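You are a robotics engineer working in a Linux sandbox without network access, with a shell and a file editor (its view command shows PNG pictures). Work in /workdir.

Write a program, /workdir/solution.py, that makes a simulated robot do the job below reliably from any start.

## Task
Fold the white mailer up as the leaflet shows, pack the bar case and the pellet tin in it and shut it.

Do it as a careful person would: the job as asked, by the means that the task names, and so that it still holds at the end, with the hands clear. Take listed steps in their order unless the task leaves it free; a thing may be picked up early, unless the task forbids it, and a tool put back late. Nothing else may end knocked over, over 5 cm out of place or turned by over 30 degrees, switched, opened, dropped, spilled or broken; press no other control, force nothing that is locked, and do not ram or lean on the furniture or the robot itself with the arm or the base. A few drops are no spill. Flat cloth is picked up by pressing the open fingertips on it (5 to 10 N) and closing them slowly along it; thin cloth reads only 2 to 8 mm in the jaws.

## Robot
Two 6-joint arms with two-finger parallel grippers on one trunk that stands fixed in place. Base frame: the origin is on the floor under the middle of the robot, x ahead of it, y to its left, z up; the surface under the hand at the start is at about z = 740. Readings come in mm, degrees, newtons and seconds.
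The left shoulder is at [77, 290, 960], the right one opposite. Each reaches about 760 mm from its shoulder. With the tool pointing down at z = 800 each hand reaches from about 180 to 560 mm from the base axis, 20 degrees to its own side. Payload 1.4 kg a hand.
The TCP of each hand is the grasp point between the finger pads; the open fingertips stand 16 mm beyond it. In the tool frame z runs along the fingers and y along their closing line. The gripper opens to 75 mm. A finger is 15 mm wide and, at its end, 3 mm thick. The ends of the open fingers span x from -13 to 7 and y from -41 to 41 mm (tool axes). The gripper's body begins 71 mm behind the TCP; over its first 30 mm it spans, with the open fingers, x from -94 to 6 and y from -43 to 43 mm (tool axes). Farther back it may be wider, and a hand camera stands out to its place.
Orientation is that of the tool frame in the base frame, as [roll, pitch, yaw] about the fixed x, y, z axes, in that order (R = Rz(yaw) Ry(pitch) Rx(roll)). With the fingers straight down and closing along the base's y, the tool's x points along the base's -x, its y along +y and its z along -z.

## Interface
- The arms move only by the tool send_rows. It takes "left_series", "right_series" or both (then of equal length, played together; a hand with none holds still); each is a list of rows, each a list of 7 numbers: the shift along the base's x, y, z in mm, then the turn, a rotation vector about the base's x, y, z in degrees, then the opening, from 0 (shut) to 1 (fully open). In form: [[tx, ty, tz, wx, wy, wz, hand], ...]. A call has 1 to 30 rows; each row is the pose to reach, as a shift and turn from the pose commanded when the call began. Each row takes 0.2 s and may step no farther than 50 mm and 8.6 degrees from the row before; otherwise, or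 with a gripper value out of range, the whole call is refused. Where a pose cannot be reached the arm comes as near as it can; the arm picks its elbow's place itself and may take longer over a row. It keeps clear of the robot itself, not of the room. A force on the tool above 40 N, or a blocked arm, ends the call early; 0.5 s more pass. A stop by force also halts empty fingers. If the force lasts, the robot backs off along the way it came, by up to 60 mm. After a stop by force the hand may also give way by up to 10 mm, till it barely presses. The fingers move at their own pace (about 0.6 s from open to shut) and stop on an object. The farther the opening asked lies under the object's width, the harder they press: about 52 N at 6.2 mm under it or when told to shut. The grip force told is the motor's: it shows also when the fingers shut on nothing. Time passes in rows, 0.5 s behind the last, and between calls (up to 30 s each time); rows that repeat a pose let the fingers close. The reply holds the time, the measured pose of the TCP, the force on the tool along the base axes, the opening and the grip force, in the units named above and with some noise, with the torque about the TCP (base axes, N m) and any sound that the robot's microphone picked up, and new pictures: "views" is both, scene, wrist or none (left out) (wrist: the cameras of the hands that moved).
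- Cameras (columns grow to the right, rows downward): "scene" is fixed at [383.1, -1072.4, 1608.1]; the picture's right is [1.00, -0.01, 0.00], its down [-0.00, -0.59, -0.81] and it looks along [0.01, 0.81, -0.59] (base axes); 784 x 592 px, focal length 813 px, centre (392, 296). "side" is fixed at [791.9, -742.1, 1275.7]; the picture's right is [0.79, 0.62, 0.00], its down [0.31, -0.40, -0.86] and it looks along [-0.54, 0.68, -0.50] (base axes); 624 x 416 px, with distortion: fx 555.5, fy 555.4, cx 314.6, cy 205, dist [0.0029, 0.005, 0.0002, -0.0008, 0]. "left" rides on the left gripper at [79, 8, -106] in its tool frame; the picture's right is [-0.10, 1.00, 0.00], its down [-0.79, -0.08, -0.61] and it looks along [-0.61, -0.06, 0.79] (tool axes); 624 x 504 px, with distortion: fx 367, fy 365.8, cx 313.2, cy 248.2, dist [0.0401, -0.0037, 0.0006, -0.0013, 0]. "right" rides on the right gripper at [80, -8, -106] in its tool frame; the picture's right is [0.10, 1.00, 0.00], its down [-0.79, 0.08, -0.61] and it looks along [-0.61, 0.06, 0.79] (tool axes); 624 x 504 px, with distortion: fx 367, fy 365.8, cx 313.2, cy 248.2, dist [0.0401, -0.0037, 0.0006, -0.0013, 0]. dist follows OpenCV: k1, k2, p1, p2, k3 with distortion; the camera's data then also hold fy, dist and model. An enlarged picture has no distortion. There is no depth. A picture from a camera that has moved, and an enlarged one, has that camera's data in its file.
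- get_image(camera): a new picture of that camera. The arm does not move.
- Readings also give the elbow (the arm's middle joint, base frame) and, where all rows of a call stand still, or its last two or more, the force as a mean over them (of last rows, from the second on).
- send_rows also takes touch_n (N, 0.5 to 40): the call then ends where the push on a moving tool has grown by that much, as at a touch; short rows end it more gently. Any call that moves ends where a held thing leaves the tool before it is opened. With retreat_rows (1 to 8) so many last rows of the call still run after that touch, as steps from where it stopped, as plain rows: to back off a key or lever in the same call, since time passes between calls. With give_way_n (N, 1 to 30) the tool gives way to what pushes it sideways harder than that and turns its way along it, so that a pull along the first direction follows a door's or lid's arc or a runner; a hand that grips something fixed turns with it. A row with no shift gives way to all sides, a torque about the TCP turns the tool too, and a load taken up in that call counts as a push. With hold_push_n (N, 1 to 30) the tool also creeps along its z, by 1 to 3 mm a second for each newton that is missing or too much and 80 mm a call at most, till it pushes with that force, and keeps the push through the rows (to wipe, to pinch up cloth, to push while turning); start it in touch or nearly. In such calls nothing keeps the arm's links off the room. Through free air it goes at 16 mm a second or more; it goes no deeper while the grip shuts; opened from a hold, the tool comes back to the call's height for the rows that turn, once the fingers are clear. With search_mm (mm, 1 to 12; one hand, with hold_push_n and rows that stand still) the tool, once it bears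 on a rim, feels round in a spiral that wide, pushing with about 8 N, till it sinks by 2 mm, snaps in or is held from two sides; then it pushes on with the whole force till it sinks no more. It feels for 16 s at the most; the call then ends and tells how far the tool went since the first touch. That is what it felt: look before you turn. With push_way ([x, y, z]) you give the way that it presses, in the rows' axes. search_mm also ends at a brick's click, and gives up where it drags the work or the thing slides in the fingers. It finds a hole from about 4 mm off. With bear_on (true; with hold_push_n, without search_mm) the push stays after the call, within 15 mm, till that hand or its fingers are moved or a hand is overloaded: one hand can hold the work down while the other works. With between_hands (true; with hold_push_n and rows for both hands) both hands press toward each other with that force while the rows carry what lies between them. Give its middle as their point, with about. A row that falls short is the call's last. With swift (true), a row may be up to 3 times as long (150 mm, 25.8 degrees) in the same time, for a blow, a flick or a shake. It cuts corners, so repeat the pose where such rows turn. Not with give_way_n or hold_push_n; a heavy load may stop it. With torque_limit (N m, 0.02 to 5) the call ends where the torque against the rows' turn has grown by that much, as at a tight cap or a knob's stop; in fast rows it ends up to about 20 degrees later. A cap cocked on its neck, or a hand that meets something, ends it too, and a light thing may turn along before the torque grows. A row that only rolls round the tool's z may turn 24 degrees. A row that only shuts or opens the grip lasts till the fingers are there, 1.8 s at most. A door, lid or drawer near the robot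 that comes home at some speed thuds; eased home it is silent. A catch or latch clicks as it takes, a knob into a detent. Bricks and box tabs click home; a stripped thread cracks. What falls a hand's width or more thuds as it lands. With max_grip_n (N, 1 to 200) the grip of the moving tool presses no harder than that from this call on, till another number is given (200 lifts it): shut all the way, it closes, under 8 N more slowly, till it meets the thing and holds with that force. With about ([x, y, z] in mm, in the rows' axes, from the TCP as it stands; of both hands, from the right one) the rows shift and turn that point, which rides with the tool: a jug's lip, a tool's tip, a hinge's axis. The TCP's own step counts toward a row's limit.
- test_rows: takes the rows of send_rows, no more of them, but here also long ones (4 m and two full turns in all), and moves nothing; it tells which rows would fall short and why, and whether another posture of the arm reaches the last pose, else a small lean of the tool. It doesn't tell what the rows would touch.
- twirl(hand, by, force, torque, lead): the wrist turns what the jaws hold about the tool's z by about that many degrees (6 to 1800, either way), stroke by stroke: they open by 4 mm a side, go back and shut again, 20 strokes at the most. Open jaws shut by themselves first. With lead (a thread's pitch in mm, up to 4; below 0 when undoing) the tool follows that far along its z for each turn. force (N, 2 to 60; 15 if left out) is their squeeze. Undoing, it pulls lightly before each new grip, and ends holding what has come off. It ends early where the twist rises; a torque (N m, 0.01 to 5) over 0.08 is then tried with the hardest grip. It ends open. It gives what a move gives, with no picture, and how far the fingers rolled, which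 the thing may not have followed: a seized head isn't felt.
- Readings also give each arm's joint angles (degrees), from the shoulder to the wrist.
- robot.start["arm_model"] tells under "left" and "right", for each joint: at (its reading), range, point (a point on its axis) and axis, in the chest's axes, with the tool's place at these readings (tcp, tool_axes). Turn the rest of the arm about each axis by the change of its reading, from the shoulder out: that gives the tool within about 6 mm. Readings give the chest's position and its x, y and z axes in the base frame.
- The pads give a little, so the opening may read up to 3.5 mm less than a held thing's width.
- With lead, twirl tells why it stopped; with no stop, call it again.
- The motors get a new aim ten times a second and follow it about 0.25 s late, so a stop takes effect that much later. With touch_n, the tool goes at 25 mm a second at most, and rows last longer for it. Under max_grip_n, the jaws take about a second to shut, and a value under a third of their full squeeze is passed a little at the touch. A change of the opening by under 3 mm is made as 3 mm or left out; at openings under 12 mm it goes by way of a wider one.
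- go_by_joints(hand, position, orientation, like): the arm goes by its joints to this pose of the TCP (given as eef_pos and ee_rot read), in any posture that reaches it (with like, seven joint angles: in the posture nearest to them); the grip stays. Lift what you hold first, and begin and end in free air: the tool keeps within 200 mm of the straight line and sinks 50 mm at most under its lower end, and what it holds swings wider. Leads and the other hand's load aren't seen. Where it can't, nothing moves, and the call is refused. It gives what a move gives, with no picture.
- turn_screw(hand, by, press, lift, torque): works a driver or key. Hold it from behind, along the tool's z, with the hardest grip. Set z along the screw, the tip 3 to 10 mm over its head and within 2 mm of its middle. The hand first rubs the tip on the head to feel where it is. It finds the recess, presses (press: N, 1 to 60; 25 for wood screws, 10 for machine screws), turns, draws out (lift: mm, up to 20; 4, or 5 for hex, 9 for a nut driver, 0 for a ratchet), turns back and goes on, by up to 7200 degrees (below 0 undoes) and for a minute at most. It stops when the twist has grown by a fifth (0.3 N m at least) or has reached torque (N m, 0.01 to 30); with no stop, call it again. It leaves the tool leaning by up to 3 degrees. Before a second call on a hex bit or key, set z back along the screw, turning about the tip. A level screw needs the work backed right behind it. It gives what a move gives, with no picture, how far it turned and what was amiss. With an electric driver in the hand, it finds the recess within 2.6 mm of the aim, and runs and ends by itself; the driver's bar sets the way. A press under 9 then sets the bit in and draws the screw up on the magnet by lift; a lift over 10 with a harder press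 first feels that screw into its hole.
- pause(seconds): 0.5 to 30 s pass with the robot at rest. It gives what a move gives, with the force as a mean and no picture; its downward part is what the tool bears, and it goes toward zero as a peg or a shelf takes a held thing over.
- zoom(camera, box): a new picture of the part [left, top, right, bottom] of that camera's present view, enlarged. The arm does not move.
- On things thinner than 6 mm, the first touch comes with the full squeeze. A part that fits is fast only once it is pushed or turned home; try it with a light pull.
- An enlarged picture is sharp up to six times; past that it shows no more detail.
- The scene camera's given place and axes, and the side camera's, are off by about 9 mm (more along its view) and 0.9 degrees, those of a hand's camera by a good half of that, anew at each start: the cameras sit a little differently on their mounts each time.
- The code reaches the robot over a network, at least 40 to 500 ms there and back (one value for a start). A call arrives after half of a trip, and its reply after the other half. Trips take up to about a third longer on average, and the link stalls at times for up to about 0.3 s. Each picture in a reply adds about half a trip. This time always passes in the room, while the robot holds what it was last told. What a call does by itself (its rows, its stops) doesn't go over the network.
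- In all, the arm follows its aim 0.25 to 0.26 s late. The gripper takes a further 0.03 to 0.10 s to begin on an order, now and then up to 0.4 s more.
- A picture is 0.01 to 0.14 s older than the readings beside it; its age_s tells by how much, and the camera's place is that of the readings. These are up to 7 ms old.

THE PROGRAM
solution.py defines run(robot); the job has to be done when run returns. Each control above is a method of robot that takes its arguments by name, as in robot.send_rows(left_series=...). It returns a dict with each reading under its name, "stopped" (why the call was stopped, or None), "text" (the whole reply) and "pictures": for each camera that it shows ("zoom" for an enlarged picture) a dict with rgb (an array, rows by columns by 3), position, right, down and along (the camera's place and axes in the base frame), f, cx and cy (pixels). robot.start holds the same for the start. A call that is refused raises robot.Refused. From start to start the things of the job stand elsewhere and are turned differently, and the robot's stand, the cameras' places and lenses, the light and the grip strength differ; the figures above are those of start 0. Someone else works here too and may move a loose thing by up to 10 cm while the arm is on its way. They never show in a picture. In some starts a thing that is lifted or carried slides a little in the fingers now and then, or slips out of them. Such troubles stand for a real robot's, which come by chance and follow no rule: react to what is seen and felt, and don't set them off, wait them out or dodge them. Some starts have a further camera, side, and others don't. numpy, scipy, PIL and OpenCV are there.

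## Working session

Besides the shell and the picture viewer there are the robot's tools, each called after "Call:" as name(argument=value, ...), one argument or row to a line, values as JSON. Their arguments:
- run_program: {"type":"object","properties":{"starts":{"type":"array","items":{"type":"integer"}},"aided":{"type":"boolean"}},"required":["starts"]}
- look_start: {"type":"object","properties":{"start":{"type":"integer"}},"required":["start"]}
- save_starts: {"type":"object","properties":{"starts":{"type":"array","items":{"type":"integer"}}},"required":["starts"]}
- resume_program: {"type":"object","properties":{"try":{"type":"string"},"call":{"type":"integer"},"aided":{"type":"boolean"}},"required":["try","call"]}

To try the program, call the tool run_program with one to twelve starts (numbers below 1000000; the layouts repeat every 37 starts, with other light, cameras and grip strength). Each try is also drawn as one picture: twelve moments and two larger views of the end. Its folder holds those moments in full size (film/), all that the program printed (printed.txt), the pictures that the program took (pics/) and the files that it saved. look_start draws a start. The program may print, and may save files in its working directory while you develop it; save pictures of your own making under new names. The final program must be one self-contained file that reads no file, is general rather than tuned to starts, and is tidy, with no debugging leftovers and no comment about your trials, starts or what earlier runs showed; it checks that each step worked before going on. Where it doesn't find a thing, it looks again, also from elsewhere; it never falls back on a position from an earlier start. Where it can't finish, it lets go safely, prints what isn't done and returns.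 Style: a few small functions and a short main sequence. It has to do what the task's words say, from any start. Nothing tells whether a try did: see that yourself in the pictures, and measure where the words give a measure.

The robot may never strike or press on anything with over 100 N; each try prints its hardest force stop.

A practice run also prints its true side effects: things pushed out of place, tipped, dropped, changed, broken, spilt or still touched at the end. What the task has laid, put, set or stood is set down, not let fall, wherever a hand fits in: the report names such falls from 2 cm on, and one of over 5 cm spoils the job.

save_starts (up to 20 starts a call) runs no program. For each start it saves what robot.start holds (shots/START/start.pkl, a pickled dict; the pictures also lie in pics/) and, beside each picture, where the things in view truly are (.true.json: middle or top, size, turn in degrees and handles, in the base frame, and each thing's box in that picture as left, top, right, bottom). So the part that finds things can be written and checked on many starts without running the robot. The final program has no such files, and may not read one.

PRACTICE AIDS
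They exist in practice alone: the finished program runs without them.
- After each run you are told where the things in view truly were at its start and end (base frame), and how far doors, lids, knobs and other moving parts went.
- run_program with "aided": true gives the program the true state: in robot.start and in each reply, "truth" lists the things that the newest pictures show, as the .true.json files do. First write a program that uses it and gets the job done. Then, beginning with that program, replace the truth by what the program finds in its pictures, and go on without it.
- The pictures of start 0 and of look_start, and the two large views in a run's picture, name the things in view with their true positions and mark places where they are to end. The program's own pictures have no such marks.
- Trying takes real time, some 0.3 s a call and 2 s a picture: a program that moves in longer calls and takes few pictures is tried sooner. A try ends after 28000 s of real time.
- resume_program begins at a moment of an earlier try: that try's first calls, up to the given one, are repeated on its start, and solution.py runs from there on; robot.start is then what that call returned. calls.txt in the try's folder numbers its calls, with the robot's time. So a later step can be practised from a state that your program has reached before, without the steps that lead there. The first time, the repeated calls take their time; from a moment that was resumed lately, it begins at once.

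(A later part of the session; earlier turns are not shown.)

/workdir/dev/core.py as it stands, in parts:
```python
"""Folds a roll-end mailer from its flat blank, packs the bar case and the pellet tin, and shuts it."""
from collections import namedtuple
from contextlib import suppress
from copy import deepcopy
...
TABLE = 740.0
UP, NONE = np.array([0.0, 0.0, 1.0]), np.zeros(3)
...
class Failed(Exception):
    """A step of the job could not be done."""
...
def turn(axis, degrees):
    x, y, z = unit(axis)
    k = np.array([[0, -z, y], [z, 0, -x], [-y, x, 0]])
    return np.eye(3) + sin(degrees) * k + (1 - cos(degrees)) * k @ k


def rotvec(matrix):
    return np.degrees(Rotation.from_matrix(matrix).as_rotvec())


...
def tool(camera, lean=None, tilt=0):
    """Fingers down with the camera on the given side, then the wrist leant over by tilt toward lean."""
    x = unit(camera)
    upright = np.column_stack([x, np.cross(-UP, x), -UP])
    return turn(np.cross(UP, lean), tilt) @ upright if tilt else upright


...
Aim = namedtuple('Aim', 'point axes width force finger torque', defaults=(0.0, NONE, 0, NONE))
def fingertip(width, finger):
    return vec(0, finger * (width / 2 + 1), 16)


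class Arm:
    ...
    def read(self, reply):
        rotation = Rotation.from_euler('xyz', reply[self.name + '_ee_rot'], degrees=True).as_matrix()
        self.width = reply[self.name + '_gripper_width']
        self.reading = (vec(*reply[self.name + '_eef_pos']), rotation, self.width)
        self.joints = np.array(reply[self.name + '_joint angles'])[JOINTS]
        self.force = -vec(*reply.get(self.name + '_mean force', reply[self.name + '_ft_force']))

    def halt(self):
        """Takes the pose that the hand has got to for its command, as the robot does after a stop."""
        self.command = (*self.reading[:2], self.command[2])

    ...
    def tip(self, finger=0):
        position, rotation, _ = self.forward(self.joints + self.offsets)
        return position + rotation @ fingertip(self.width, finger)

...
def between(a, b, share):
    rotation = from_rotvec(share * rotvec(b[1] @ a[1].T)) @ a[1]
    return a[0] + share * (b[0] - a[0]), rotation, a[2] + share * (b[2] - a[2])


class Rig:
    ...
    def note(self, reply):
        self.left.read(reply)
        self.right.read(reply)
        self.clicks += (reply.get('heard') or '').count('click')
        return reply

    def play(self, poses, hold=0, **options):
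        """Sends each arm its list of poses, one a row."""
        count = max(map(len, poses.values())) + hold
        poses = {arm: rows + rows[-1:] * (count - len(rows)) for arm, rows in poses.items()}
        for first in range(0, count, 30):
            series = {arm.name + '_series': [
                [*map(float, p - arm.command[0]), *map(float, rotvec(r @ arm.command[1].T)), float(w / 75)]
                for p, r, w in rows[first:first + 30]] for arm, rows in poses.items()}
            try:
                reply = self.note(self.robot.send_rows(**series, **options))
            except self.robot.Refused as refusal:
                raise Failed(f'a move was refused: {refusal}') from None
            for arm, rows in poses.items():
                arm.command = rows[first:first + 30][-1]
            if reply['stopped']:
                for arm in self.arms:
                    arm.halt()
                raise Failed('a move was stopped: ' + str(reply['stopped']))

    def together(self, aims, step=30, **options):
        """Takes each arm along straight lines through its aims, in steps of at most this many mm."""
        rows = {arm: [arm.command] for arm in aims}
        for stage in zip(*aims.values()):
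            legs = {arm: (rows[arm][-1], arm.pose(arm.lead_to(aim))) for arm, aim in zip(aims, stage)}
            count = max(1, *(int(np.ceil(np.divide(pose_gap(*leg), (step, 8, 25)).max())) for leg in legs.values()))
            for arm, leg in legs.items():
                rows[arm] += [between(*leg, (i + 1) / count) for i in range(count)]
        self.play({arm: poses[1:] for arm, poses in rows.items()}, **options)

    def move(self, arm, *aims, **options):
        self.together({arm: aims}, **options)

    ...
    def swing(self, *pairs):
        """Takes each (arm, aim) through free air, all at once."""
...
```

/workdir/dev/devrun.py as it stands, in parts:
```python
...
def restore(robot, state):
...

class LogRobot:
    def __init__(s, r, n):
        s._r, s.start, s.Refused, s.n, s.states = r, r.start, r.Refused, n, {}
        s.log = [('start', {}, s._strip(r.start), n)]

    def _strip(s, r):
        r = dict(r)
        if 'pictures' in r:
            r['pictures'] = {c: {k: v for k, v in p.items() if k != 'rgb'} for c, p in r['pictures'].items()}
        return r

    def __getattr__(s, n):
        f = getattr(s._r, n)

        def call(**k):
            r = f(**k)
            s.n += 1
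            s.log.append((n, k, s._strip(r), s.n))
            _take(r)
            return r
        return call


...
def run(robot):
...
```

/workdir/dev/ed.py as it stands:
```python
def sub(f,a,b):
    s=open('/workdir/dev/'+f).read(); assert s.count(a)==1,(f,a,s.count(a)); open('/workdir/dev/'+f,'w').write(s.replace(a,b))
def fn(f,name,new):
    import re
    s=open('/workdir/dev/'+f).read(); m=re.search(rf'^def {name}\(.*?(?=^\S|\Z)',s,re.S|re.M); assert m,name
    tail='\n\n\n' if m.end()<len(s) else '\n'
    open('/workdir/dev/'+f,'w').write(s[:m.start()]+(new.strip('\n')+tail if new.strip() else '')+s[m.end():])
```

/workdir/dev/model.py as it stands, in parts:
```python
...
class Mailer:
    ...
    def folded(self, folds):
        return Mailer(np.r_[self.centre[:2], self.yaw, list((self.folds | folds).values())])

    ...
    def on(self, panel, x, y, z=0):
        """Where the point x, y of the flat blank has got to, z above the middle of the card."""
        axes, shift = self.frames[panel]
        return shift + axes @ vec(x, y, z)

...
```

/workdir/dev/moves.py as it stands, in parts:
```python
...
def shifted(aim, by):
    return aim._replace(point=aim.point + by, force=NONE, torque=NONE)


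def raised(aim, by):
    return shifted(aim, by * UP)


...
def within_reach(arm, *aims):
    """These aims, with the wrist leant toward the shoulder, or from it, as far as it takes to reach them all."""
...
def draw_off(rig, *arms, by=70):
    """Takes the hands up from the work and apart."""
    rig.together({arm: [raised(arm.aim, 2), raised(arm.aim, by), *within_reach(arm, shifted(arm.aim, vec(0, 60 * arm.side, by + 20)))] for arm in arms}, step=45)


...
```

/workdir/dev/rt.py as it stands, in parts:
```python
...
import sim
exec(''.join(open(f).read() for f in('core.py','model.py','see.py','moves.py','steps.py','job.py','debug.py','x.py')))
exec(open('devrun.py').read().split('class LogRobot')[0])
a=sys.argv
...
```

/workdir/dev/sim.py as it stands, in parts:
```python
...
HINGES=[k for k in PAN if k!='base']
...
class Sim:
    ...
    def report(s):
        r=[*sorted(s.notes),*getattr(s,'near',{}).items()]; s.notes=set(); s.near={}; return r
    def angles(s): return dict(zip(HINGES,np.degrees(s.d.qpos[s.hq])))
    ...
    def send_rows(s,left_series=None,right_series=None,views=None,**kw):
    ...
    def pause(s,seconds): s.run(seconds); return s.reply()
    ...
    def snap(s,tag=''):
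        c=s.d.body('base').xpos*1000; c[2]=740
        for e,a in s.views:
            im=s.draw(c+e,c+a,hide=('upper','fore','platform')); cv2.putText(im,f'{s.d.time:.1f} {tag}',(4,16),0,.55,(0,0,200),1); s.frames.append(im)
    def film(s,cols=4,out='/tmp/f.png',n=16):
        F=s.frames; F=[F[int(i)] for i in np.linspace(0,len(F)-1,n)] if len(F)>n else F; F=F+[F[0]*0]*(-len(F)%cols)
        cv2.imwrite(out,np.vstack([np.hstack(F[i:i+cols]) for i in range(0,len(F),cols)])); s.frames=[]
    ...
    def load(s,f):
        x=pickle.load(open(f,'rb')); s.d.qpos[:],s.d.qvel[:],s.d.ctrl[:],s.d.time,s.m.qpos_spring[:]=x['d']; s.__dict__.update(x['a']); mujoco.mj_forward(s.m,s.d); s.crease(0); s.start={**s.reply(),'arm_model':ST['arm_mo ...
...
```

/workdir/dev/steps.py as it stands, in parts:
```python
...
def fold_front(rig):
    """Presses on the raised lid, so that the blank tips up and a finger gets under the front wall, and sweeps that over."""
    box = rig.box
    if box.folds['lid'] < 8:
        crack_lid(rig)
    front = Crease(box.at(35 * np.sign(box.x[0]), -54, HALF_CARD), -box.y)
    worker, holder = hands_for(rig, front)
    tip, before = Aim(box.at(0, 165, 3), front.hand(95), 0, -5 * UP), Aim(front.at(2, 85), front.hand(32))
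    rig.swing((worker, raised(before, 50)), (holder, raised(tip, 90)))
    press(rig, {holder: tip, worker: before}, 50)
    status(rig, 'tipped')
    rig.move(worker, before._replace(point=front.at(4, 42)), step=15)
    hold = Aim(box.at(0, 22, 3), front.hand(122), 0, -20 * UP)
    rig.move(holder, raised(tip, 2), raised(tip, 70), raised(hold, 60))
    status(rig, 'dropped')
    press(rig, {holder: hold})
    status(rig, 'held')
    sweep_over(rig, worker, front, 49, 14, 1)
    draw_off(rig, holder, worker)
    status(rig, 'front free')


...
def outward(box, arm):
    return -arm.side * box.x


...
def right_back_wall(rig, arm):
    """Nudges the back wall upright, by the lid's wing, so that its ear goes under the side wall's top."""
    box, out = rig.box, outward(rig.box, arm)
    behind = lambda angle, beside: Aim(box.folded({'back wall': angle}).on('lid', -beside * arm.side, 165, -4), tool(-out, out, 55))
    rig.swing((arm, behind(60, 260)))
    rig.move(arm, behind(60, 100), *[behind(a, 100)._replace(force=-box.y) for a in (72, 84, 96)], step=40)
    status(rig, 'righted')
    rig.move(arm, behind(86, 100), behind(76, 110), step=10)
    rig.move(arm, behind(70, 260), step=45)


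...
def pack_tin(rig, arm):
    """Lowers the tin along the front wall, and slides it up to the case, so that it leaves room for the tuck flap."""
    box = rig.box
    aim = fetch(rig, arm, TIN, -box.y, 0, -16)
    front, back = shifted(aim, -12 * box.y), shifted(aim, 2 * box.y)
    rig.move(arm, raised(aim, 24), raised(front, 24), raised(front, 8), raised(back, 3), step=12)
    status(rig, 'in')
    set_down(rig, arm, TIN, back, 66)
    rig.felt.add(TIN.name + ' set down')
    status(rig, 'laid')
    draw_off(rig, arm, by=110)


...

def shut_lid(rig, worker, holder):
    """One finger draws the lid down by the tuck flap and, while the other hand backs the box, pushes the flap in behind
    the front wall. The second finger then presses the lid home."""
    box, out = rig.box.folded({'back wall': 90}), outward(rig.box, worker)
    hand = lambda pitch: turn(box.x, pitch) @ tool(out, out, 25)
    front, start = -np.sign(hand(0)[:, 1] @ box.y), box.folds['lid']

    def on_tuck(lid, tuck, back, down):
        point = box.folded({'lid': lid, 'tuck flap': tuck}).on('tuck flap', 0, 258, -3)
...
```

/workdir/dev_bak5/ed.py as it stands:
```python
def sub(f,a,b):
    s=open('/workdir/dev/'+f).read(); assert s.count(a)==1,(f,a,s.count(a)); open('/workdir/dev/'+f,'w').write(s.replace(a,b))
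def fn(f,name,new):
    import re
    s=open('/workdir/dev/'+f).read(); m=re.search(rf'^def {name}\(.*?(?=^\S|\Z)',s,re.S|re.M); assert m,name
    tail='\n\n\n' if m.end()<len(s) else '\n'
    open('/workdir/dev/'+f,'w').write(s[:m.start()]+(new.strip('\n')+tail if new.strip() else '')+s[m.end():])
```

```bash
cd /workdir/dev; export OMP_NUM_THREADS=1; python3 rt.py packed w '14..16' >/dev/null 2>&1; sed -n 150,171p sim.py | cut -c1-260; sed -n 221,226p sim.py | cut -c1-300
cat > sx.py <<'E'
"""sx.py 'cases' : shutting experiments in the replica"""
import sys,time
from sim import *
import sim
from sim import HINGES as SH
exec(''.join(open(f).read() for f in('core.py','model.py','see.py','moves.py','steps.py','job.py','debug.py','x.py')))
exec(open('devrun.py').read().split('class LogRobot')[0])
def put(s,**k):
    for n,(a,rest) in k.items():
        i=SH.index(n.replace('_',' ')); s.d.qpos[s.hq[i]]=np.radians(a); s.m.qpos_spring[s.hq[i]]=np.radians(rest)
status=lambda *a:None
import itertools
def grid(**k): return [dict(zip(k,v)) for v in itertools.product(*k.values())]
for case in eval(sys.argv[1]):
    c=dict(d=(0,0),muf=.55,kl=1,lid=-16,tf=49,wing=101.7,trace=0,fn='shut_lid')|case
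    s=Sim(edge=230,err=0.05,seed=1,muf=c['muf']); s.load('/tmp/w.sim'); rig=restore(s,open('/tmp/w.rig','rb').read()); L,R=rig.arms
    put(s,lid=(c['lid'],)*2,tuck_flap=(c['tf'],)*2,back_wall=(89.5,89.5),front_wall=(89.5,89.5),left_lid_wing=(c['wing'],)*2,right_lid_wing=(c['wing'],)*2); s.My[SH.index('lid')]*=c['kl']
    s.My[[SH.index('back wall'),SH.index('front wall')]]*=4; s.run(.3)
    b=s.d.body('base'); M=b.xmat.reshape(3,3); v=rig.belief.values; v[:2]=b.xpos[:2]*1000+c['d'][0]*M[:2,1]; v[2]=np.degrees(np.arctan2(M[1,0],M[0,0])); TABLE=740+c['d'][1]; yaw0=v[2]
    for n in 'lid','tuck flap','back wall','front wall': v[3+HINGES.index(n)]=s.angles()[n]
    T=[]; s.views=[((-330,-20,110),(0,0,100))]; s.every=.3; snap=s.snap; pause=s.pause; s.pause=lambda seconds:pause(2)
    def rec(tag=''):
        t=s.d.body('tuck flap'); site=s.d.site('right'); Rr=site.xmat.reshape(3,3); w=2000*s.d.joint('rightf1').qpos[0]
        tips=[site.xpos*1000+Rr@fingertip(w,f) for f in(1,-1)]; tips.sort(key=lambda p:p@M[:,1])
        loc=t.xmat.reshape(3,3).T@(tips[0]-t.xpos*1000); l=s.d.body('lid'); lo=l.xmat.reshape(3,3).T@(tips[1]-l.xpos*1000)
        T.append([s.d.time,s.angles()['lid'],s.angles()['tuck flap'],loc[1]-219.5,-loc[2],219.5-lo[1],-lo[2],w])
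        if c['trace']: snap()
    s.snap=rec; out='ok'
    try: globals()[c['fn']](rig,R,L); s.run(2); rec()
    except Failed as e: out='FAIL'
    T=np.array(T); T[:,0]-=T[0,0]; M=s.d.body('base').xmat.reshape(3,3)
    if c['trace']: print('\n'.join(' '.join(f'{x:.0f}' for x in t) for t in T[::c['trace']])); s.film(4,n=12)
    at=lambda lid:T[np.argmax(T[:,1]>lid)]
    good=out=='ok' and T[-1,1]>85 and T[-1,2]>80
    print(case,out,'GOOD' if good else 'BAD','at35 TF%.0f r%.0f | at55 TF%.0f r%.0f | maxTF %.0f end %.0f %.0f turned %.0f'%(*at(35)[2:4],*at(55)[2:4],T[:,2].max(),*T[-1,1:3],np.degrees(np.arctan2(M[1,0],M[0,0]))-yaw0),*s.report(),flush=True)
E
time python3 sx.py "grid(d=[(0,0),(0,-4),(0,4)],muf=[.25,.6],kl=[.7])"
```

```text
    def reply(s,**k):
        r={'stopped':None,'text':'','clock':round(s.d.time,1),'chest position':[0,0,960],'truth':s.truth(),'pictures':{},**k}
        if any(t>getattr(s,'told',s.d.time) for t in s.latched.values()): r['heard']='click, click'; r['text']='heard: click, click'
        s.told=s.d.time
        for h in s.H:
            q=np.degrees(s.d.qpos[s.qa[h]])+Q0; q=q-s.off[h]; p,R,J,_,_=s.kin[h].fk(q,True); J[:3]/=1000
            F=-np.linalg.solve(J.T,s.d.actuator_force[s.ua[h]]); s.fmax=max(s.fmax,np.linalg.norm(F[:3]))
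            r.update({h+'_eef_pos':list(p),h+'_ee_rot':list(Rot.from_matrix(R).as_euler('xyz',True)),h+'_ft_force':list(F[:3]),h+'_gripper_width':max(0,round(float(s.d.joint(h+'f1').qpos[0])*2000,1)),h+'_grip_force':abs(s.d.actuator(h+'g').force[0]),h+'_joint 
        return r
    def send_rows(s,left_series=None,right_series=None,views=None,**kw):
        path={}
        for h,rows in(('left',left_series),('right',right_series)):
            if not rows: continue
            rows=np.array(rows); assert len(rows)<=30; p0,R0=s.cmd[h]; Q=[np.r_[s.q[h],s.w[h]]]; last=(p0,R0)
            for r in rows:
                p,R=p0+r[:3],Rot.from_rotvec(np.radians(r[3:6])).as_matrix()@R0
                if np.linalg.norm(p-last[0])>50 or np.degrees(Rot.from_matrix(R@last[1].T).magnitude())>8.6 or not 0<=r[6]<=1: raise Refused(f'step too long {p-last[0]} {r}')
                last=(p,R); q,e=s.kin[h].ik(p,R,Q[-1][:6]-s.off[h]); q=q+s.off[h]; Q.append(np.r_[q,r[6]*75])
                if e>3: s.notes.add(f'{h} SHORT at {s.d.time:.0f}s')
            s.cmd[h]=last if e<3 else s.kin[h].fk(q-s.off[h]); s.q[h]=q; path[h]=np.array(Q); n=len(rows)
        s.run(.2*n+.65,path); return s.reply()
    def pause(s,seconds): s.run(seconds); return s.reply()
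    def save(s,f):
        pickle.dump(dict(d=(s.d.qpos.copy(),s.d.qvel.copy(),s.d.ctrl.copy(),s.d.time,s.m.qpos_spring.copy()),a={k:getattr(s,k) for k in('cmd','q','w','latched','tmax','off','mount')}),open(f,'wb'))
    def load(s,f):
        x=pickle.load(open(f,'rb')); s.d.qpos[:],s.d.qvel[:],s.d.ctrl[:],s.d.time,s.m.qpos_spring[:]=x['d']; s.__dict__.update(x['a']); mujoco.mj_forward(s.m,s.d); s.crease(0); s.start={**s.reply(),'arm_model':ST['arm_model']}
if __name__=='__main__':
    import time
{'d': (0, 0), 'muf': 0.25, 'kl': 0.7} ok GOOD at35 TF73 r28 | at55 TF115 r37 | maxTF 115 end 92 88 turned 0
{'d': (0, 0), 'muf': 0.6, 'kl': 0.7} ok GOOD at35 TF78 r32 | at55 TF115 r29 | maxTF 115 end 92 88 turned 0
{'d': (0, -4), 'muf': 0.25, 'kl': 0.7} ok GOOD at35 TF71 r23 | at55 TF98 r20 | maxTF 115 end 92 88 turned 0
{'d': (0, -4), 'muf': 0.6, 'kl': 0.7} ok GOOD at35 TF77 r28 | at55 TF115 r25 | maxTF 115 end 92 88 turned 0
{'d': (0, 4), 'muf': 0.25, 'kl': 0.7} ok GOOD at35 TF75 r33 | at55 TF115 r39 | maxTF 115 end 92 88 turned 0
{'d': (0, 4), 'muf': 0.6, 'kl': 0.7} ok GOOD at35 TF79 r36 | at55 TF115 r34 | maxTF 115 end 92 88 turned 0
real	0m44.854s
user	0m43.530s
sys	0m0.086s
```

```bash
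cd /workdir/dev; export OMP_NUM_THREADS=1; cat > x.py <<'E'

P = dict(r=45, s=40, off=4, first=((-5, 54), (10, 59), (25, 66), (38, 74)), second=((42, 85, 1.5), (44, 98, 2), (46, 110, 3), (48, 119, 4), (56, 119, 4), (65, 119, 4)), down=2)


def shut2(rig, worker, holder):
    box, out = rig.box.folded({'back wall': 90}), outward(rig.box, worker)
    hand = lambda pitch: turn(box.x, pitch) @ tool(out, out, 25)
    front, start = -np.sign(hand(0)[:, 1] @ box.y), box.folds['lid']

    def astride(lid, tuck, back=0, down=1):
        bent = box.folded({'lid': lid, 'tuck flap': tuck})
        point = bent.on('tuck flap', 0, 219.5 + P['r'], -P['off'])
        gap = bent.on('lid', 0, 219.5 - P['s'], -P['off']) - point
        pitch = max(-12, np.degrees(np.arctan2(gap[2], gap @ box.y)))
        return within_reach(worker, Aim(point, hand(pitch), min(75, np.linalg.norm(gap) - 3), back * box.y - down * UP, front))[0]

    on_lid = lambda lid, pitch, back, down: Aim(box.folded({'lid': lid}).on('lid', 0, 175, -3), hand(pitch), 50, back * box.y - down * UP, -front)
    backing = lambda gap, force: Aim(box.at(8, 58 + gap, 42), turn(box.x, -16) @ tool(-out, -out, 50), 0, -force * box.y)
    aside = within_reach(holder, shifted(backing(20, 0), 90 * UP - 190 * out))[0]
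    first = astride(start, box.folds['tuck flap'], 0, 0)._replace(point=rig.box.on('tuck flap', 0, 219.5 + P['r'], -5))
    rig.swing((worker, within_reach(worker, raised(first, 35))[0]), (holder, aside))
    rig.move(worker, first, *[astride(*stage) for stage in P['first'] if stage[0] > start], step=12)
    rig.move(holder, shifted(backing(15, 0), -130 * out), backing(15, 0), backing(0, 0), step=25)
    for lid, tuck, force in P['second']:
        rig.together({worker: [astride(max(lid, start - 6), tuck, force, P['down'])], holder: [backing(0, force)]}, step=8)
    rig.together({worker: [on_lid(74, 16, 3, 5), on_lid(83, 4, 0, 9)], holder: [backing(0, 3), backing(15, 0)]}, step=8)
    rig.move(holder, shifted(backing(15, 0), -130 * out), aside)
    rig.move(worker, on_lid(92, -6, 0, 15), step=8)
    rig.robot.pause(seconds=20)
    draw_off(rig, worker)
E
sed -i "s/|case$/|case; P.update(case.get('P',{}))/" sx.py
python3 sx.py "grid(d=[(0,0)],muf=[.25],kl=[.7],fn=['shut2'],trace=[2])"
```

```text
0 -16 49 134 -40 -86 -56 75
1 -16 49 81 17 -94 21 75
1 -16 49 74 23 -94 31 75
2 -16 49 74 23 -94 31 75
2 -16 49 62 16 -79 36 75
3 -14 51 44 5 -49 44 75
4 -3 54 44 5 -26 45 75
4 8 59 42 5 -0 39 75
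5 20 64 42 4 17 28 73
5 34 67 42 5 32 13 71
6 40 67 42 5 36 7 70
7 40 67 42 5 36 7 70
7 40 67 42 5 36 7 70
8 40 67 42 5 37 7 70
8 40 67 42 5 37 7 70
9 40 67 42 5 37 7 70
10 43 74 42 5 36 5 66
10 44 80 41 4 38 6 65
11 47 89 41 4 36 4 59
11 47 92 41 4 37 4 59
12 49 104 41 4 37 4 53
13 49 110 41 4 38 5 50
13 50 115 42 4 38 4 48
14 56 115 42 4 38 4 48
14 58 115 42 4 38 4 48
15 65 115 43 4 38 4 48
16 68 115 42 4 38 4 48
16 71 112 36 4 45 4 50
17 80 97 16 3 47 5 50
17 90 89 1 4 47 4 50
18 92 88 -2 5 47 4 50
19 92 88 -3 5 47 4 50
19 92 88 -3 5 47 4 50
20 92 88 -3 5 47 4 50
20 92 88 -3 5 47 4 50
21 92 88 -6 4 48 4 50
22 92 88 -11 4 48 4 50
22 92 88 -11 4 48 4 50
23 92 88 -11 4 48 4 50
23 92 88 -11 4 48 4 50
24 92 88 -11 4 48 4 50
25 92 88 -47 5 49 40 50
25 92 88 -102 8 48 94 50
26 92 88 -103 8 48 96 50
26 92 88 -103 8 48 96 50
27 92 88 -103 8 48 96 50
28 92 88 -103 8 48 96 50
{'d': (0, 0), 'muf': 0.25, 'kl': 0.7, 'fn': 'shut2', 'trace': 2} ok GOOD at35 TF67 r42 | at55 TF115 r42 | maxTF 115 end 92 88 turned 0 ('hands', (9, 472.6, 'left rail', 'right finger-1 1'))
```

```bash
cd /workdir/dev; export OMP_NUM_THREADS=1; cat >> x.py <<'E'


def shut3(rig, worker, holder):
    box, out = rig.box.folded({'back wall': 90}), outward(rig.box, worker)
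    hand = lambda pitch: turn(box.x, pitch) @ tool(out, out, 25)
    front, start = -np.sign(hand(0)[:, 1] @ box.y), box.folds['lid']

    def astride(lid, tuck, back=0, down=1):
        bent = box.folded({'lid': lid, 'tuck flap': tuck})
        point = bent.on('tuck flap', 0, 219.5 + P['r'], -P['off'])
        gap = bent.on('lid', 0, 219.5 - P['s'], -P['off']) - point
        pitch = max(-12, np.degrees(np.arctan2(gap[2], gap @ box.y)))
        return within_reach(worker, Aim(point, hand(pitch), min(75, np.linalg.norm(gap) - 3), back * box.y - down * UP, front))[0]

    on_lid = lambda lid, pitch, back, down: Aim(box.folded({'lid': lid}).on('lid', 0, 175, -3), hand(pitch), 54, back * box.y - down * UP, -front)
    first = astride(start, box.folds['tuck flap'], 0, 0)._replace(point=rig.box.on('tuck flap', 0, 219.5 + P['r'], -5))
    rig.swing((worker, within_reach(worker, raised(first, 35))[0]))
    rig.move(worker, first, *[astride(*stage) for stage in P['first'] if stage[0] > start], step=12)
    for lid, tuck, force in P['second']:
        rig.move(worker, astride(max(lid, start - 6), tuck, force / 2, P['down']), step=8)
    rig.move(worker, on_lid(74, 16, 1, 5), on_lid(83, 4, 0, 9), on_lid(92, -6, 0, 15), step=8)
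    rig.robot.pause(seconds=20)
    draw_off(rig, worker)
E
sed -i "s/turned %.0f'%(\(.*\)-yaw0),/turned %.0f slid %.0f'%(\1-yaw0,(s.d.body('base').xpos*1000-rig.box.centre)@M[:,1]+c['d'][0]),/; s/muf=c\['muf'\])/muf=c['muf'],mu=c.get('mu',.5))/" sx.py
(python3 sx.py "grid(d=[(0,0),(5,-5),(-5,-5),(5,5),(-5,5)],muf=[.25,.9],kl=[.7],fn=['shut3'])" > /tmp/a.txt &
python3 sx.py "grid(d=[(0,0),(5,-5),(-5,-5),(5,5),(-5,5)],muf=[.5],mu=[.25],kl=[.5,1.1],fn=['shut3'])" > /tmp/b.txt; wait); cat /tmp/a.txt /tmp/b.txt | sed "s/'fn': 'shut3'//"
```

```text
{'d': (0, 0), 'muf': 0.25, 'kl': 0.7, } ok BAD at35 TF67 r42 | at55 TF76 r36 | maxTF 81 end 46 50 turned 2 slid 32
{'d': (0, 0), 'muf': 0.9, 'kl': 0.7, } ok GOOD at35 TF67 r41 | at55 TF105 r40 | maxTF 106 end 92 87 turned -0 slid 16
{'d': (5, -5), 'muf': 0.25, 'kl': 0.7, } ok BAD at35 TF66 r32 | at55 TF75 r32 | maxTF 75 end 46 49 turned 3 slid 38
{'d': (5, -5), 'muf': 0.9, 'kl': 0.7, } ok BAD at35 TF68 r34 | at55 TF74 r34 | maxTF 77 end 46 50 turned 3 slid 38
{'d': (-5, -5), 'muf': 0.25, 'kl': 0.7, } ok BAD at35 TF66 r41 | at55 TF75 r35 | maxTF 75 end 46 49 turned 2 slid 28
{'d': (-5, -5), 'muf': 0.9, 'kl': 0.7, } ok GOOD at35 TF65 r40 | at55 TF106 r39 | maxTF 106 end 92 87 turned -0 slid 14
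{'d': (5, 5), 'muf': 0.25, 'kl': 0.7, } ok BAD at35 TF70 r44 | at55 TF76 r37 | maxTF 89 end 46 50 turned 3 slid 37
{'d': (5, 5), 'muf': 0.9, 'kl': 0.7, } ok GOOD at35 TF70 r44 | at55 TF109 r43 | maxTF 110 end 92 88 turned 0 slid 15
{'d': (-5, 5), 'muf': 0.25, 'kl': 0.7, } ok BAD at35 TF66 r49 | at55 TF76 r38 | maxTF 83 end 46 50 turned 2 slid 27
{'d': (-5, 5), 'muf': 0.9, 'kl': 0.7, } ok GOOD at35 TF66 r49 | at55 TF108 r44 | maxTF 110 end 92 88 turned 0 slid 5
{'d': (0, 0), 'muf': 0.5, 'mu': 0.25, 'kl': 0.5, } ok BAD at35 TF64 r40 | at55 TF64 r39 | maxTF 66 end 47 49 turned 3 slid 44
{'d': (0, 0), 'muf': 0.5, 'mu': 0.25, 'kl': 1.1, } ok BAD at35 TF73 r41 | at55 TF89 r38 | maxTF 91 end 45 51 turned 1 slid 37
{'d': (5, -5), 'muf': 0.5, 'mu': 0.25, 'kl': 0.5, } ok BAD at35 TF64 r33 | at55 TF62 r32 | maxTF 64 end 48 49 turned 4 slid 48
{'d': (5, -5), 'muf': 0.5, 'mu': 0.25, 'kl': 1.1, } ok BAD at35 TF71 r32 | at55 TF72 r32 | maxTF 75 end 45 49 turned 2 slid 44
{'d': (-5, -5), 'muf': 0.5, 'mu': 0.25, 'kl': 0.5, } ok BAD at35 TF58 r36 | at55 TF62 r35 | maxTF 62 end 47 49 turned 3 slid 39
{'d': (-5, -5), 'muf': 0.5, 'mu': 0.25, 'kl': 1.1, } ok BAD at35 TF72 r36 | at55 TF75 r36 | maxTF 77 end 45 50 turned 0 slid 34
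{'d': (5, 5), 'muf': 0.5, 'mu': 0.25, 'kl': 0.5, } ok BAD at35 TF68 r44 | at55 TF64 r41 | maxTF 70 end 47 49 turned 3 slid 49
{'d': (5, 5), 'muf': 0.5, 'mu': 0.25, 'kl': 1.1, } ok BAD at35 TF82 r45 | at55 TF92 r41 | maxTF 103 end 45 51 turned 1 slid 39
{'d': (-5, 5), 'muf': 0.5, 'mu': 0.25, 'kl': 0.5, } ok BAD at35 TF63 r48 | at55 TF63 r41 | maxTF 68 end 47 49 turned 2 slid 39
{'d': (-5, 5), 'muf': 0.5, 'mu': 0.25, 'kl': 1.1, } ok BAD at35 TF98 r50 | at55 TF113 r47 | maxTF 115 end 48 61 turned -1 slid -4
```

```bash
cd /workdir/dev; export OMP_NUM_THREADS=1; python3 - <<'E'
s=open('x.py').read()
s=s[:s.index('\n\ndef shut3')]
s=s.replace("box.at(8, 58 + gap, 42), turn(box.x, -16)","box.at(P['bx'], 58 + gap, 42), turn(box.x, P['bp'])").replace("max(-12,","max(P['pmin'],").replace("dict(r=45,","dict(bx=4, bp=-24, pmin=-6, r=43,").replace("hand(pitch), 50, back","hand(pitch), 54, back")
open('x.py','w').write(s)
E
(python3 sx.py "grid(d=[(0,0),(5,-5),(-5,-5),(5,5),(-5,5)],muf=[.25,.9],kl=[.7],fn=['shut2'])" > /tmp/a.txt &
python3 sx.py "grid(d=[(0,0),(5,-5),(-5,-5),(5,5),(-5,5)],muf=[.5],mu=[.25],kl=[.5,1.1],fn=['shut2'])" > /tmp/b.txt; wait); cat /tmp/a.txt /tmp/b.txt | sed "s/'fn': 'shut2'//"
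```

```text
{'d': (0, 0), 'muf': 0.25, 'kl': 0.7, } ok GOOD at35 TF66 r39 | at55 TF115 r40 | maxTF 115 end 92 88 turned -0 slid -1
{'d': (0, 0), 'muf': 0.9, 'kl': 0.7, } ok GOOD at35 TF67 r40 | at55 TF115 r38 | maxTF 115 end 92 88 turned 0 slid -1
{'d': (5, -5), 'muf': 0.25, 'kl': 0.7, } ok GOOD at35 TF65 r29 | at55 TF83 r28 | maxTF 105 end 92 87 turned 0 slid 0
{'d': (5, -5), 'muf': 0.9, 'kl': 0.7, } ok GOOD at35 TF68 r33 | at55 TF97 r31 | maxTF 112 end 92 88 turned 0 slid 1
{'d': (-5, -5), 'muf': 0.25, 'kl': 0.7, } ok GOOD at35 TF65 r39 | at55 TF108 r34 | maxTF 115 end 92 88 turned 0 slid -2
{'d': (-5, -5), 'muf': 0.9, 'kl': 0.7, } ok GOOD at35 TF65 r38 | at55 TF113 r36 | maxTF 115 end 92 88 turned 0 slid -2
{'d': (5, 5), 'muf': 0.25, 'kl': 0.7, } ok GOOD at35 TF69 r42 | at55 TF115 r42 | maxTF 115 end 92 88 turned 0 slid 0
{'d': (5, 5), 'muf': 0.9, 'kl': 0.7, } ok GOOD at35 TF70 r42 | at55 TF115 r41 | maxTF 115 end 92 88 turned 0 slid -0
{'d': (-5, 5), 'muf': 0.25, 'kl': 0.7, } ok GOOD at35 TF68 r51 | at55 TF115 r44 | maxTF 115 end 92 88 turned 0 slid -1
{'d': (-5, 5), 'muf': 0.9, 'kl': 0.7, } ok GOOD at35 TF65 r47 | at55 TF115 r45 | maxTF 115 end 92 88 turned 1 slid -6
{'d': (0, 0), 'muf': 0.5, 'mu': 0.25, 'kl': 0.5, } ok GOOD at35 TF63 r38 | at55 TF108 r36 | maxTF 114 end 93 86 turned 2 slid -8
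{'d': (0, 0), 'muf': 0.5, 'mu': 0.25, 'kl': 1.1, } ok BAD at35 TF74 r38 | at55 TF115 r36 | maxTF 115 end 49 61 turned -1 slid -6
{'d': (5, -5), 'muf': 0.5, 'mu': 0.25, 'kl': 0.5, } ok GOOD at35 TF64 r31 | at55 TF79 r30 | maxTF 102 end 95 84 turned 7 slid -4
{'d': (5, -5), 'muf': 0.5, 'mu': 0.25, 'kl': 1.1, } ok BAD at35 TF72 r31 | at55 TF98 r29 | maxTF 115 end 49 61 turned 0 slid 3
{'d': (-5, -5), 'muf': 0.5, 'mu': 0.25, 'kl': 0.5, } ok GOOD at35 TF59 r35 | at55 TF79 r33 | maxTF 104 end 95 84 turned 6 slid -13
{'d': (-5, -5), 'muf': 0.5, 'mu': 0.25, 'kl': 1.1, } ok BAD at35 TF72 r34 | at55 TF115 r33 | maxTF 115 end 49 61 turned -1 slid -8
{'d': (5, 5), 'muf': 0.5, 'mu': 0.25, 'kl': 0.5, } ok GOOD at35 TF67 r42 | at55 TF115 r40 | maxTF 115 end 93 86 turned 3 slid -5
{'d': (5, 5), 'muf': 0.5, 'mu': 0.25, 'kl': 1.1, } ok BAD at35 TF87 r42 | at55 TF115 r41 | maxTF 115 end 49 61 turned -1 slid -5
{'d': (-5, 5), 'muf': 0.5, 'mu': 0.25, 'kl': 0.5, } ok GOOD at35 TF62 r45 | at55 TF115 r41 | maxTF 115 end 93 86 turned 4 slid -14
{'d': (-5, 5), 'muf': 0.5, 'mu': 0.25, 'kl': 1.1, } ok BAD at35 TF88 r45 | at55 TF115 r45 | maxTF 115 end 49 61 turned -1 slid -13
```

```bash
cd /workdir/dev; export OMP_NUM_THREADS=1; python3 - <<'E'
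from ed import *
s=open('steps.py').read()
s=s[:s.index('def shut_lid(')]+'''def lid_hand(box, arm, pitch):
    """The hand over the lid, with its fingers one behind the other; gives its axes and its front finger."""
    out = outward(box, arm)
    axes = turn(box.x, pitch) @ tool(out, out, 25)
    return axes, -np.sign(axes[:, 1] @ box.y)


def on_lid(box, arm, lid, pitch, force):
    axes, front = lid_hand(box, arm, pitch)
    return Aim(box.folded({'back wall': 90, 'lid': lid}).on('lid', 0, 175, -3), axes, 54, -force * UP, -front)


def astride(box, arm, lid, tuck, force):
    """One fingertip on the tuck flap and the other on the lid, as far as the hand can be turned that way."""
    bent = box.folded({'back wall': 90, 'lid': lid, 'tuck flap': tuck})
    point = bent.on('tuck flap', 0, 262.5, -4)
    gap = bent.on('lid', 0, 179.5, -4) - point
    axes, front = lid_hand(box, arm, max(-6, np.degrees(np.arctan2(gap[2], gap @ box.y))))
    return within_reach(arm, Aim(point + 2 * UP, axes, min(75, np.linalg.norm(gap) - 3), force * box.y - min(2, 1 + force) * UP, front))[0]


def check_lid(rig, arm, slack):
    status(rig, 'lid')
    error = arm.tip(arm.aim.finger) - arm.aim.point
    if max(error[2], error @ rig.box.y) > slack:
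        raise Failed('the lid does not come down')


def tuck_in(rig, worker, holder):
    """Draws the lid half down by the tuck flap, pinches flap and lid together, and lowers the flap in behind the front
    wall, while the other hand backs the box."""
    box, out, start = rig.box, outward(rig.box, holder), rig.box.folds['lid']
    backing = lambda gap, force: Aim(box.at(4, 58 + gap, 42), turn(box.x, -24) @ tool(out, out, 50), 0, -force * box.y)
    aside = within_reach(holder, shifted(backing(20, 0), 90 * UP + 190 * out))[0]
    first = astride(box, worker, start, box.folds['tuck flap'], 0)._replace(point=box.on('tuck flap', 0, 262.5, -5) + 2 * UP, force=NONE)
    rig.swing((worker, within_reach(worker, raised(first, 35))[0]), (holder, aside))
    rig.move(worker, first, *[astride(box, worker, lid, tuck, 0) for lid, tuck in ((-5, 54), (10, 59), (25, 66), (38, 74)) if lid > start], step=12)
    check_lid(rig, worker, 14)
    rig.move(holder, shifted(backing(15, 0), 130 * out), backing(15, 0), backing(0, 0), step=25)
    for lid, tuck, force in (41, 85, 1.5), (42, 98, 2), (44, 112, 3), (46, 124, 4), (55, 124, 4), (66, 122, 4):
        rig.together({worker: [astride(box, worker, max(lid, start - 6), tuck, force)], holder: [backing(0, force)]}, step=8, max_grip_n=10)
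        check_lid(rig, worker, 18)
    rig.together({worker: [on_lid(box, worker, 74, 16, 5), on_lid(box, worker, 83, 4, 9)], holder: [backing(0, 2), backing(15, 0)]}, step=8, max_grip_n=200)
    rig.move(holder, shifted(backing(15, 0), 130 * out), aside)


def shut_lid(rig, worker, holder):
    """Tucks the flap in and presses the lid home."""
    if rig.box.folds['lid'] < 75:
        tuck_in(rig, worker, holder)
    else:
        rig.swing((worker, raised(on_lid(rig.box, worker, 83, 0, 0), 40)))
    rig.move(worker, on_lid(rig.box, worker, 92, -6, 15), step=8)
    rig.robot.pause(seconds=20)
    check_lid(rig, worker, 9)
    rig.felt.add('lid home')
    draw_off(rig, worker)
'''
open('steps.py','w').write(s); open('x.py','w').write('\n')
E
sed -i "s/; P.update(case.get('P',{}))//" sx.py; grep -n "max_grip" sim.py | cut -c1-200
(python3 sx.py "grid(d=[(0,0),(5,-7),(-5,-7),(5,3),(-5,3)],muf=[.25,.9],kl=[.7])" > /tmp/a.txt &
python3 sx.py "grid(d=[(0,0),(5,-7),(-5,-7),(5,3),(-5,3)],muf=[.5],kl=[.5,1.1])" > /tmp/b.txt; wait); cat /tmp/a.txt /tmp/b.txt
```

```text
{'d': (0, 0), 'muf': 0.25, 'kl': 0.7} ok GOOD at35 TF67 r42 | at55 TF115 r40 | maxTF 115 end 92 88 turned -0 slid -1
{'d': (0, 0), 'muf': 0.9, 'kl': 0.7} ok GOOD at35 TF67 r42 | at55 TF115 r40 | maxTF 115 end 92 88 turned 0 slid -1
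{'d': (5, -7), 'muf': 0.25, 'kl': 0.7} ok GOOD at35 TF65 r29 | at55 TF88 r28 | maxTF 115 end 92 88 turned 0 slid 0
{'d': (5, -7), 'muf': 0.9, 'kl': 0.7} ok GOOD at35 TF68 r33 | at55 TF98 r31 | maxTF 115 end 92 88 turned 0 slid 1
{'d': (-5, -7), 'muf': 0.25, 'kl': 0.7} FAIL BAD at35 TF65 r39 | at55 TF115 r35 | maxTF 115 end 92 88 turned 0 slid -2
{'d': (-5, -7), 'muf': 0.9, 'kl': 0.7} ok GOOD at35 TF65 r38 | at55 TF115 r37 | maxTF 115 end 92 88 turned 1 slid -4
{'d': (5, 3), 'muf': 0.25, 'kl': 0.7} ok GOOD at35 TF69 r42 | at55 TF115 r41 | maxTF 115 end 92 88 turned 0 slid -0
{'d': (5, 3), 'muf': 0.9, 'kl': 0.7} ok GOOD at35 TF70 r42 | at55 TF115 r41 | maxTF 115 end 92 88 turned 0 slid 0
{'d': (-5, 3), 'muf': 0.25, 'kl': 0.7} ok GOOD at35 TF68 r51 | at55 TF115 r41 | maxTF 115 end 92 88 turned 0 slid -3
{'d': (-5, 3), 'muf': 0.9, 'kl': 0.7} ok GOOD at35 TF65 r47 | at55 TF115 r45 | maxTF 115 end 92 88 turned 1 slid -3
{'d': (0, 0), 'muf': 0.5, 'kl': 0.5} ok GOOD at35 TF64 r40 | at55 TF115 r38 | maxTF 115 end 93 86 turned 0 slid -2
{'d': (0, 0), 'muf': 0.5, 'kl': 1.1} ok GOOD at35 TF72 r43 | at55 TF115 r42 | maxTF 115 end 88 91 turned 0 slid -0
{'d': (5, -7), 'muf': 0.5, 'kl': 0.5} ok GOOD at35 TF64 r31 | at55 TF81 r30 | maxTF 109 end 94 85 turned 1 slid 0
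{'d': (5, -7), 'muf': 0.5, 'kl': 1.1} ok GOOD at35 TF70 r31 | at55 TF104 r29 | maxTF 115 end 88 91 turned 0 slid 1
{'d': (-5, -7), 'muf': 0.5, 'kl': 0.5} ok GOOD at35 TF59 r35 | at55 TF95 r33 | maxTF 111 end 94 85 turned 1 slid -6
{'d': (-5, -7), 'muf': 0.5, 'kl': 1.1} ok GOOD at35 TF70 r40 | at55 TF115 r40 | maxTF 115 end 88 91 turned 0 slid -1
{'d': (5, 3), 'muf': 0.5, 'kl': 0.5} ok GOOD at35 TF67 r42 | at55 TF115 r40 | maxTF 115 end 93 86 turned 0 slid -1
{'d': (5, 3), 'muf': 0.5, 'kl': 1.1} ok GOOD at35 TF86 r42 | at55 TF115 r41 | maxTF 115 end 88 92 turned 0 slid 1
{'d': (-5, 3), 'muf': 0.5, 'kl': 0.5} ok GOOD at35 TF62 r45 | at55 TF115 r41 | maxTF 115 end 93 86 turned 1 slid -3
{'d': (-5, 3), 'muf': 0.5, 'kl': 1.1} ok GOOD at35 TF115 r47 | at55 TF115 r44 | maxTF 115 end 88 91 turned 0 slid -2
```

```bash
cd /workdir/dev; cat st.py; python3 - <<'E'
import pickle,numpy as np
for s in (42,33,17,51,2):
    L=pickle.load(open(f'/workdir/runs/032_start{s}/log.pkl','rb'))[0]
    for i,(n,k,r,c) in enumerate(L):
        if r.get('stopped') and c>60:
            print('##',s,c,r['stopped'][:70],[ (a,len(b)) for a,b in k.items() if 'series' in a])
            for j in range(i-1,i+3):
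                n,k,r,c=L[j]
                print('  ',c,n,[a[0] for a in k if 'series' in a],*[f"{h[0]} {np.round(r[h+'_eef_pos'],1)} w{r[h+'_gripper_width']} F{np.round(r[h+'_ft_force'])}" for h in('left','right')])
            if s==42: print(L[i][2]['text'][:600])
E
```

```text
import pickle,sys,numpy as np
for t in sys.argv[1:]:
    L=pickle.load(open(f'../runs/{t}/log.pkl','rb'))[0]
    for j,(n,k,r,c) in enumerate(L):
        if r.get('stopped') and 'ears' not in sys.argv[0]:
            print('##',t,c,str(r['stopped'])[:60])
            for n,k,r,c in L[j-2:j+1]:
                if 'left_eef_pos' in r: print('  ',c,n,[x[0]+str(len(k[x])) for x in k if 'series' in x],*[f"{h[0]} {np.round(r[h+'_eef_pos'])} w{r[h+'_gripper_width']} F{np.round(r[h+'_ft_force'])} j{np.round(r[h+'_joint angles'])[[0,1,3,4,5,6]]}" for h in('left','right')])
## 42 176 stopped in row 11 (left hand): the held thing left the tool; the comma [('left_series', 11)]
   175 send_rows ['l'] l [352.4 104.  823.5] w55.0 F[1. 0. 3.] r [293.8 -46.9 781.4] w2.4 F[ 1.  0. 13.]
   176 send_rows ['l'] l [350.6  75.5 797.1] w31.4 F[-1. -0.  0.] r [295.2 -46.1 782.7] w2.4 F[ 0. -1.  0.]
   177 send_rows ['l'] l [352.1  71.8 799.3] w51.4 F[ 0. -0.  0.] r [295.3 -46.1 782.7] w2.4 F[ 1. -0. -0.]
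   178 send_rows ['l'] l [333.1  79.2 887.8] w51.4 F[0. 0. 0.] r [295.2 -46.1 782.7] w2.4 F[-0.  0.  1.]
clock: 432.6
left_eef_pos: [350.6, 75.5, 797.1]
left_ee_rot: [-175.9, 23.2, 179.4]
left_ft_force: [-0.6, -0.3, 0.3]
left_torque: [-0.01, 0.0, 0.01]
left_gripper_width: 31.4
left_grip_force: 0.8
left_joint angles: [38.6, 23.2, 0.0, 121.9, 13.8, 100.7, 35.2]
left_elbow: [156.8, 221.9, 1203.1]
right_eef_pos: [295.2, -46.1, 782.7]
right_ee_rot: [-175.7, 22.8, -89.8]
right_ft_force: [0.4, -0.9, 0.3]
right_torque: [0.15, 0.07, -0.12]
right_gripper_width: 2.4
right_grip_force: 27.7
right_joint angles: [45.9, 22.4, 0.0, 127.5, 10.4, 77.5, -41.3]
right_elbow: [144.1, -213.1, 1204.1]
left joints allow a
## 33 171 stopped in row 10 (left hand): the held thing left the tool; the comma [('left_series', 10)]
   170 send_rows ['l'] l [354.8 120.5 819.2] w55.2 F[0. 1. 3.] r [301.4 -23.9 790.2] w2.3 F[-0.  0. 11.]
   171 send_rows ['l'] l [354.3  94.  787. ] w32.0 F[-1.  1. -1.] r [304.7 -25.3 792.6] w2.3 F[ 0. -0. -0.]
   172 send_rows ['l'] l [356.5  89.8 788.9] w52.0 F[-1. -0. -0.] r [304.8 -25.3 792.6] w2.3 F[ 1.  0. -0.]
   173 send_rows ['l'] l [338.1  95.5 882.1] w52.0 F[-0.  0. -2.] r [304.7 -25.2 792.6] w2.3 F[ 1. -1.  2.]
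## 17 265 stopped in row 10 (right hand): the held thing left the tool; the comm [('right_series', 10), ('left_series', 10)]
   264 send_rows ['r', 'l'] l [413.7  22.3 793.7] w0.0 F[5. 2. 1.] r [332.4  -4.6 839.9] w50.7 F[-6. -1.  4.]
   265 send_rows ['r', 'l'] l [431.9  23.8 793.3] w0.0 F[ 0. -0.  0.] r [328.1  -3.1 820.9] w50.0 F[ 0. -1.  1.]
   266 send_rows ['l'] l [431.9  23.8 793.1] w20.0 F[0. 1. 0.] r [328.   -3.2 820.8] w50.0 F[-0.  1. -0.]
   267 send_rows ['l'] l [437.8  60.1 880.3] w20.0 F[-0. -1. -1.] r [327.9  -3.2 820.8] w50.0 F[-1.  0.  0.]
## 51 306 stopped in row 3 (right hand): the held thing left the tool; the comma [('right_series', 3)]
   305 send_rows ['l'] l [409.5 225.8 889.7] w0.0 F[-1. -0. -1.] r [309.8   5.2 828.3] w52.2 F[-1. -1.  9.]
   306 send_rows ['r'] l [409.4 225.4 889.5] w0.0 F[0. 0. 0.] r [309.6   4.6 822.6] w49.9 F[-1. -0.  4.]
   307 send_rows ['l'] l [410.4 225.7 890.5] w19.9 F[-1.  0.  0.] r [309.5   4.6 822.6] w49.9 F[-1.  0.  3.]
   308 send_rows ['r'] l [410.4 225.7 890.5] w19.9 F[-1. -1.  0.] r [309.6   4.3 823.5] w69.8 F[-0.  1.  2.]
## 2 145 stopped in row 1 (left hand): the force on the tool passed its limit a [('right_series', 6)]
   144 send_rows ['r'] l [284.2  60.8 781.9] w2.5 F[-1.  2. 16.] r [340.1 -74.8 777.2] w25.2 F[-0.  2.  1.]
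   145 send_rows ['r'] l [286.5  59.3 782.5] w2.5 F[ 0. -1.  1.] r [339.5 -81.5 777.5] w8.5 F[-0.  0.  0.]
   146 send_rows ['r'] l [286.5  59.3 782.5] w2.5 F[ 1. -0.  0.] r [339.  -82.2 775.5] w29.0 F[ 0. -0.  0.]
   147 send_rows ['r'] l [286.5  59.3 782.6] w2.5 F[ 0. -1.  2.] r [325.2 -82.8 883.7] w29.0 F[-1. -1. -1.]
```

```bash
cd /workdir/dev; export OMP_NUM_THREADS=1; python3 - <<'E'
from ed import *
sub('steps.py',"    check_lid(rig, worker, 9)\n","    check_lid(rig, worker, 14)\n")
sub('core.py',"from collections import namedtuple\n","import re\nfrom collections import namedtuple\n")
s=open('core.py').read()
a=s.index('    def play(self'); b=s.index('    def together(self')
s=s[:a]+'''    def play(self, poses, hold=0, resumes=3, **options):
        """Sends each arm its list of poses, one a row. The robot also stops where card slips out from between open
        fingers that only push it; then the rows go on."""
        count = max(map(len, poses.values())) + hold
        plan = {arm: (poses.get(arm, [arm.command]) + poses.get(arm, [arm.command])[-1:] * count)[:count] for arm in self.arms}
        for first in range(0, count, 30):
            stopped = self.send({arm: plan[arm][first:first + 30] for arm in poses}, options)
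            if not stopped:
                continue
            slip = re.search(r'row (\\d+) \\((left|right) hand\\): the held thing left', stopped)
            if not slip or not resumes or getattr(self, slip[2]).aim.width == 0:
                raise Failed('a move was ' + stopped.split(';')[0])
            row = min(count, first + int(slip[1])) - 1
            rest = {arm: [between(arm.command, rows[row], i / 4) for i in (1, 2, 3)] + rows[row:] for arm, rows in plan.items()}
            return self.play(rest, 0, resumes - 1, **options)

    def send(self, poses, options):
        """One call of up to 30 rows; tells why it was stopped, if it was."""
        series = {arm.name + '_series': [[*map(float, p - arm.command[0]), *map(float, rotvec(r @ arm.command[1].T)), float(w / 75)]
                                         for p, r, w in rows] for arm, rows in poses.items()}
        try:
            stopped = self.note(self.robot.send_rows(**series, **options))['stopped']
        except self.robot.Refused as refusal:
            raise Failed(f'a move was refused: {refusal}') from None
        for arm, rows in poses.items():
            arm.command = rows[-1]
        if stopped:
            for arm in self.arms:
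                arm.halt()
        return stopped

'''+s[b:]
open('core.py','w').write(s)
E
python3 - <<'E'
import pickle,glob,collections,re
C=collections.Counter()
for f in glob.glob('/workdir/runs/0[23]*/log.pkl'):
    try: L=pickle.load(open(f,'rb'))[0]
    except Exception: continue
    for n,k,r,c in L:
        if r.get('stopped'): C[re.sub(r'\d+','N',r['stopped'])]+=1
for k,v in C.items(): print(v,k)
E
```

```text
5 stopped in row N (left hand): the held thing left the tool; the commanded pose is now the measured one
14 stopped in row N (left hand): the force on the tool passed its limit at N N (the readings are from after the stop); the commanded pose is now the measured one
5 stopped in row N (right hand): the force on the tool passed its limit at N N (the readings are from after the stop); the commanded pose is now the measured one
1 stopped in row N (right hand): the force on the tool changed by as much as was asked; the commanded pose now lies on the row's line, as far along as the tool got
6 stopped in row N (right hand): the held thing left the tool; the commanded pose is now the measured one
```

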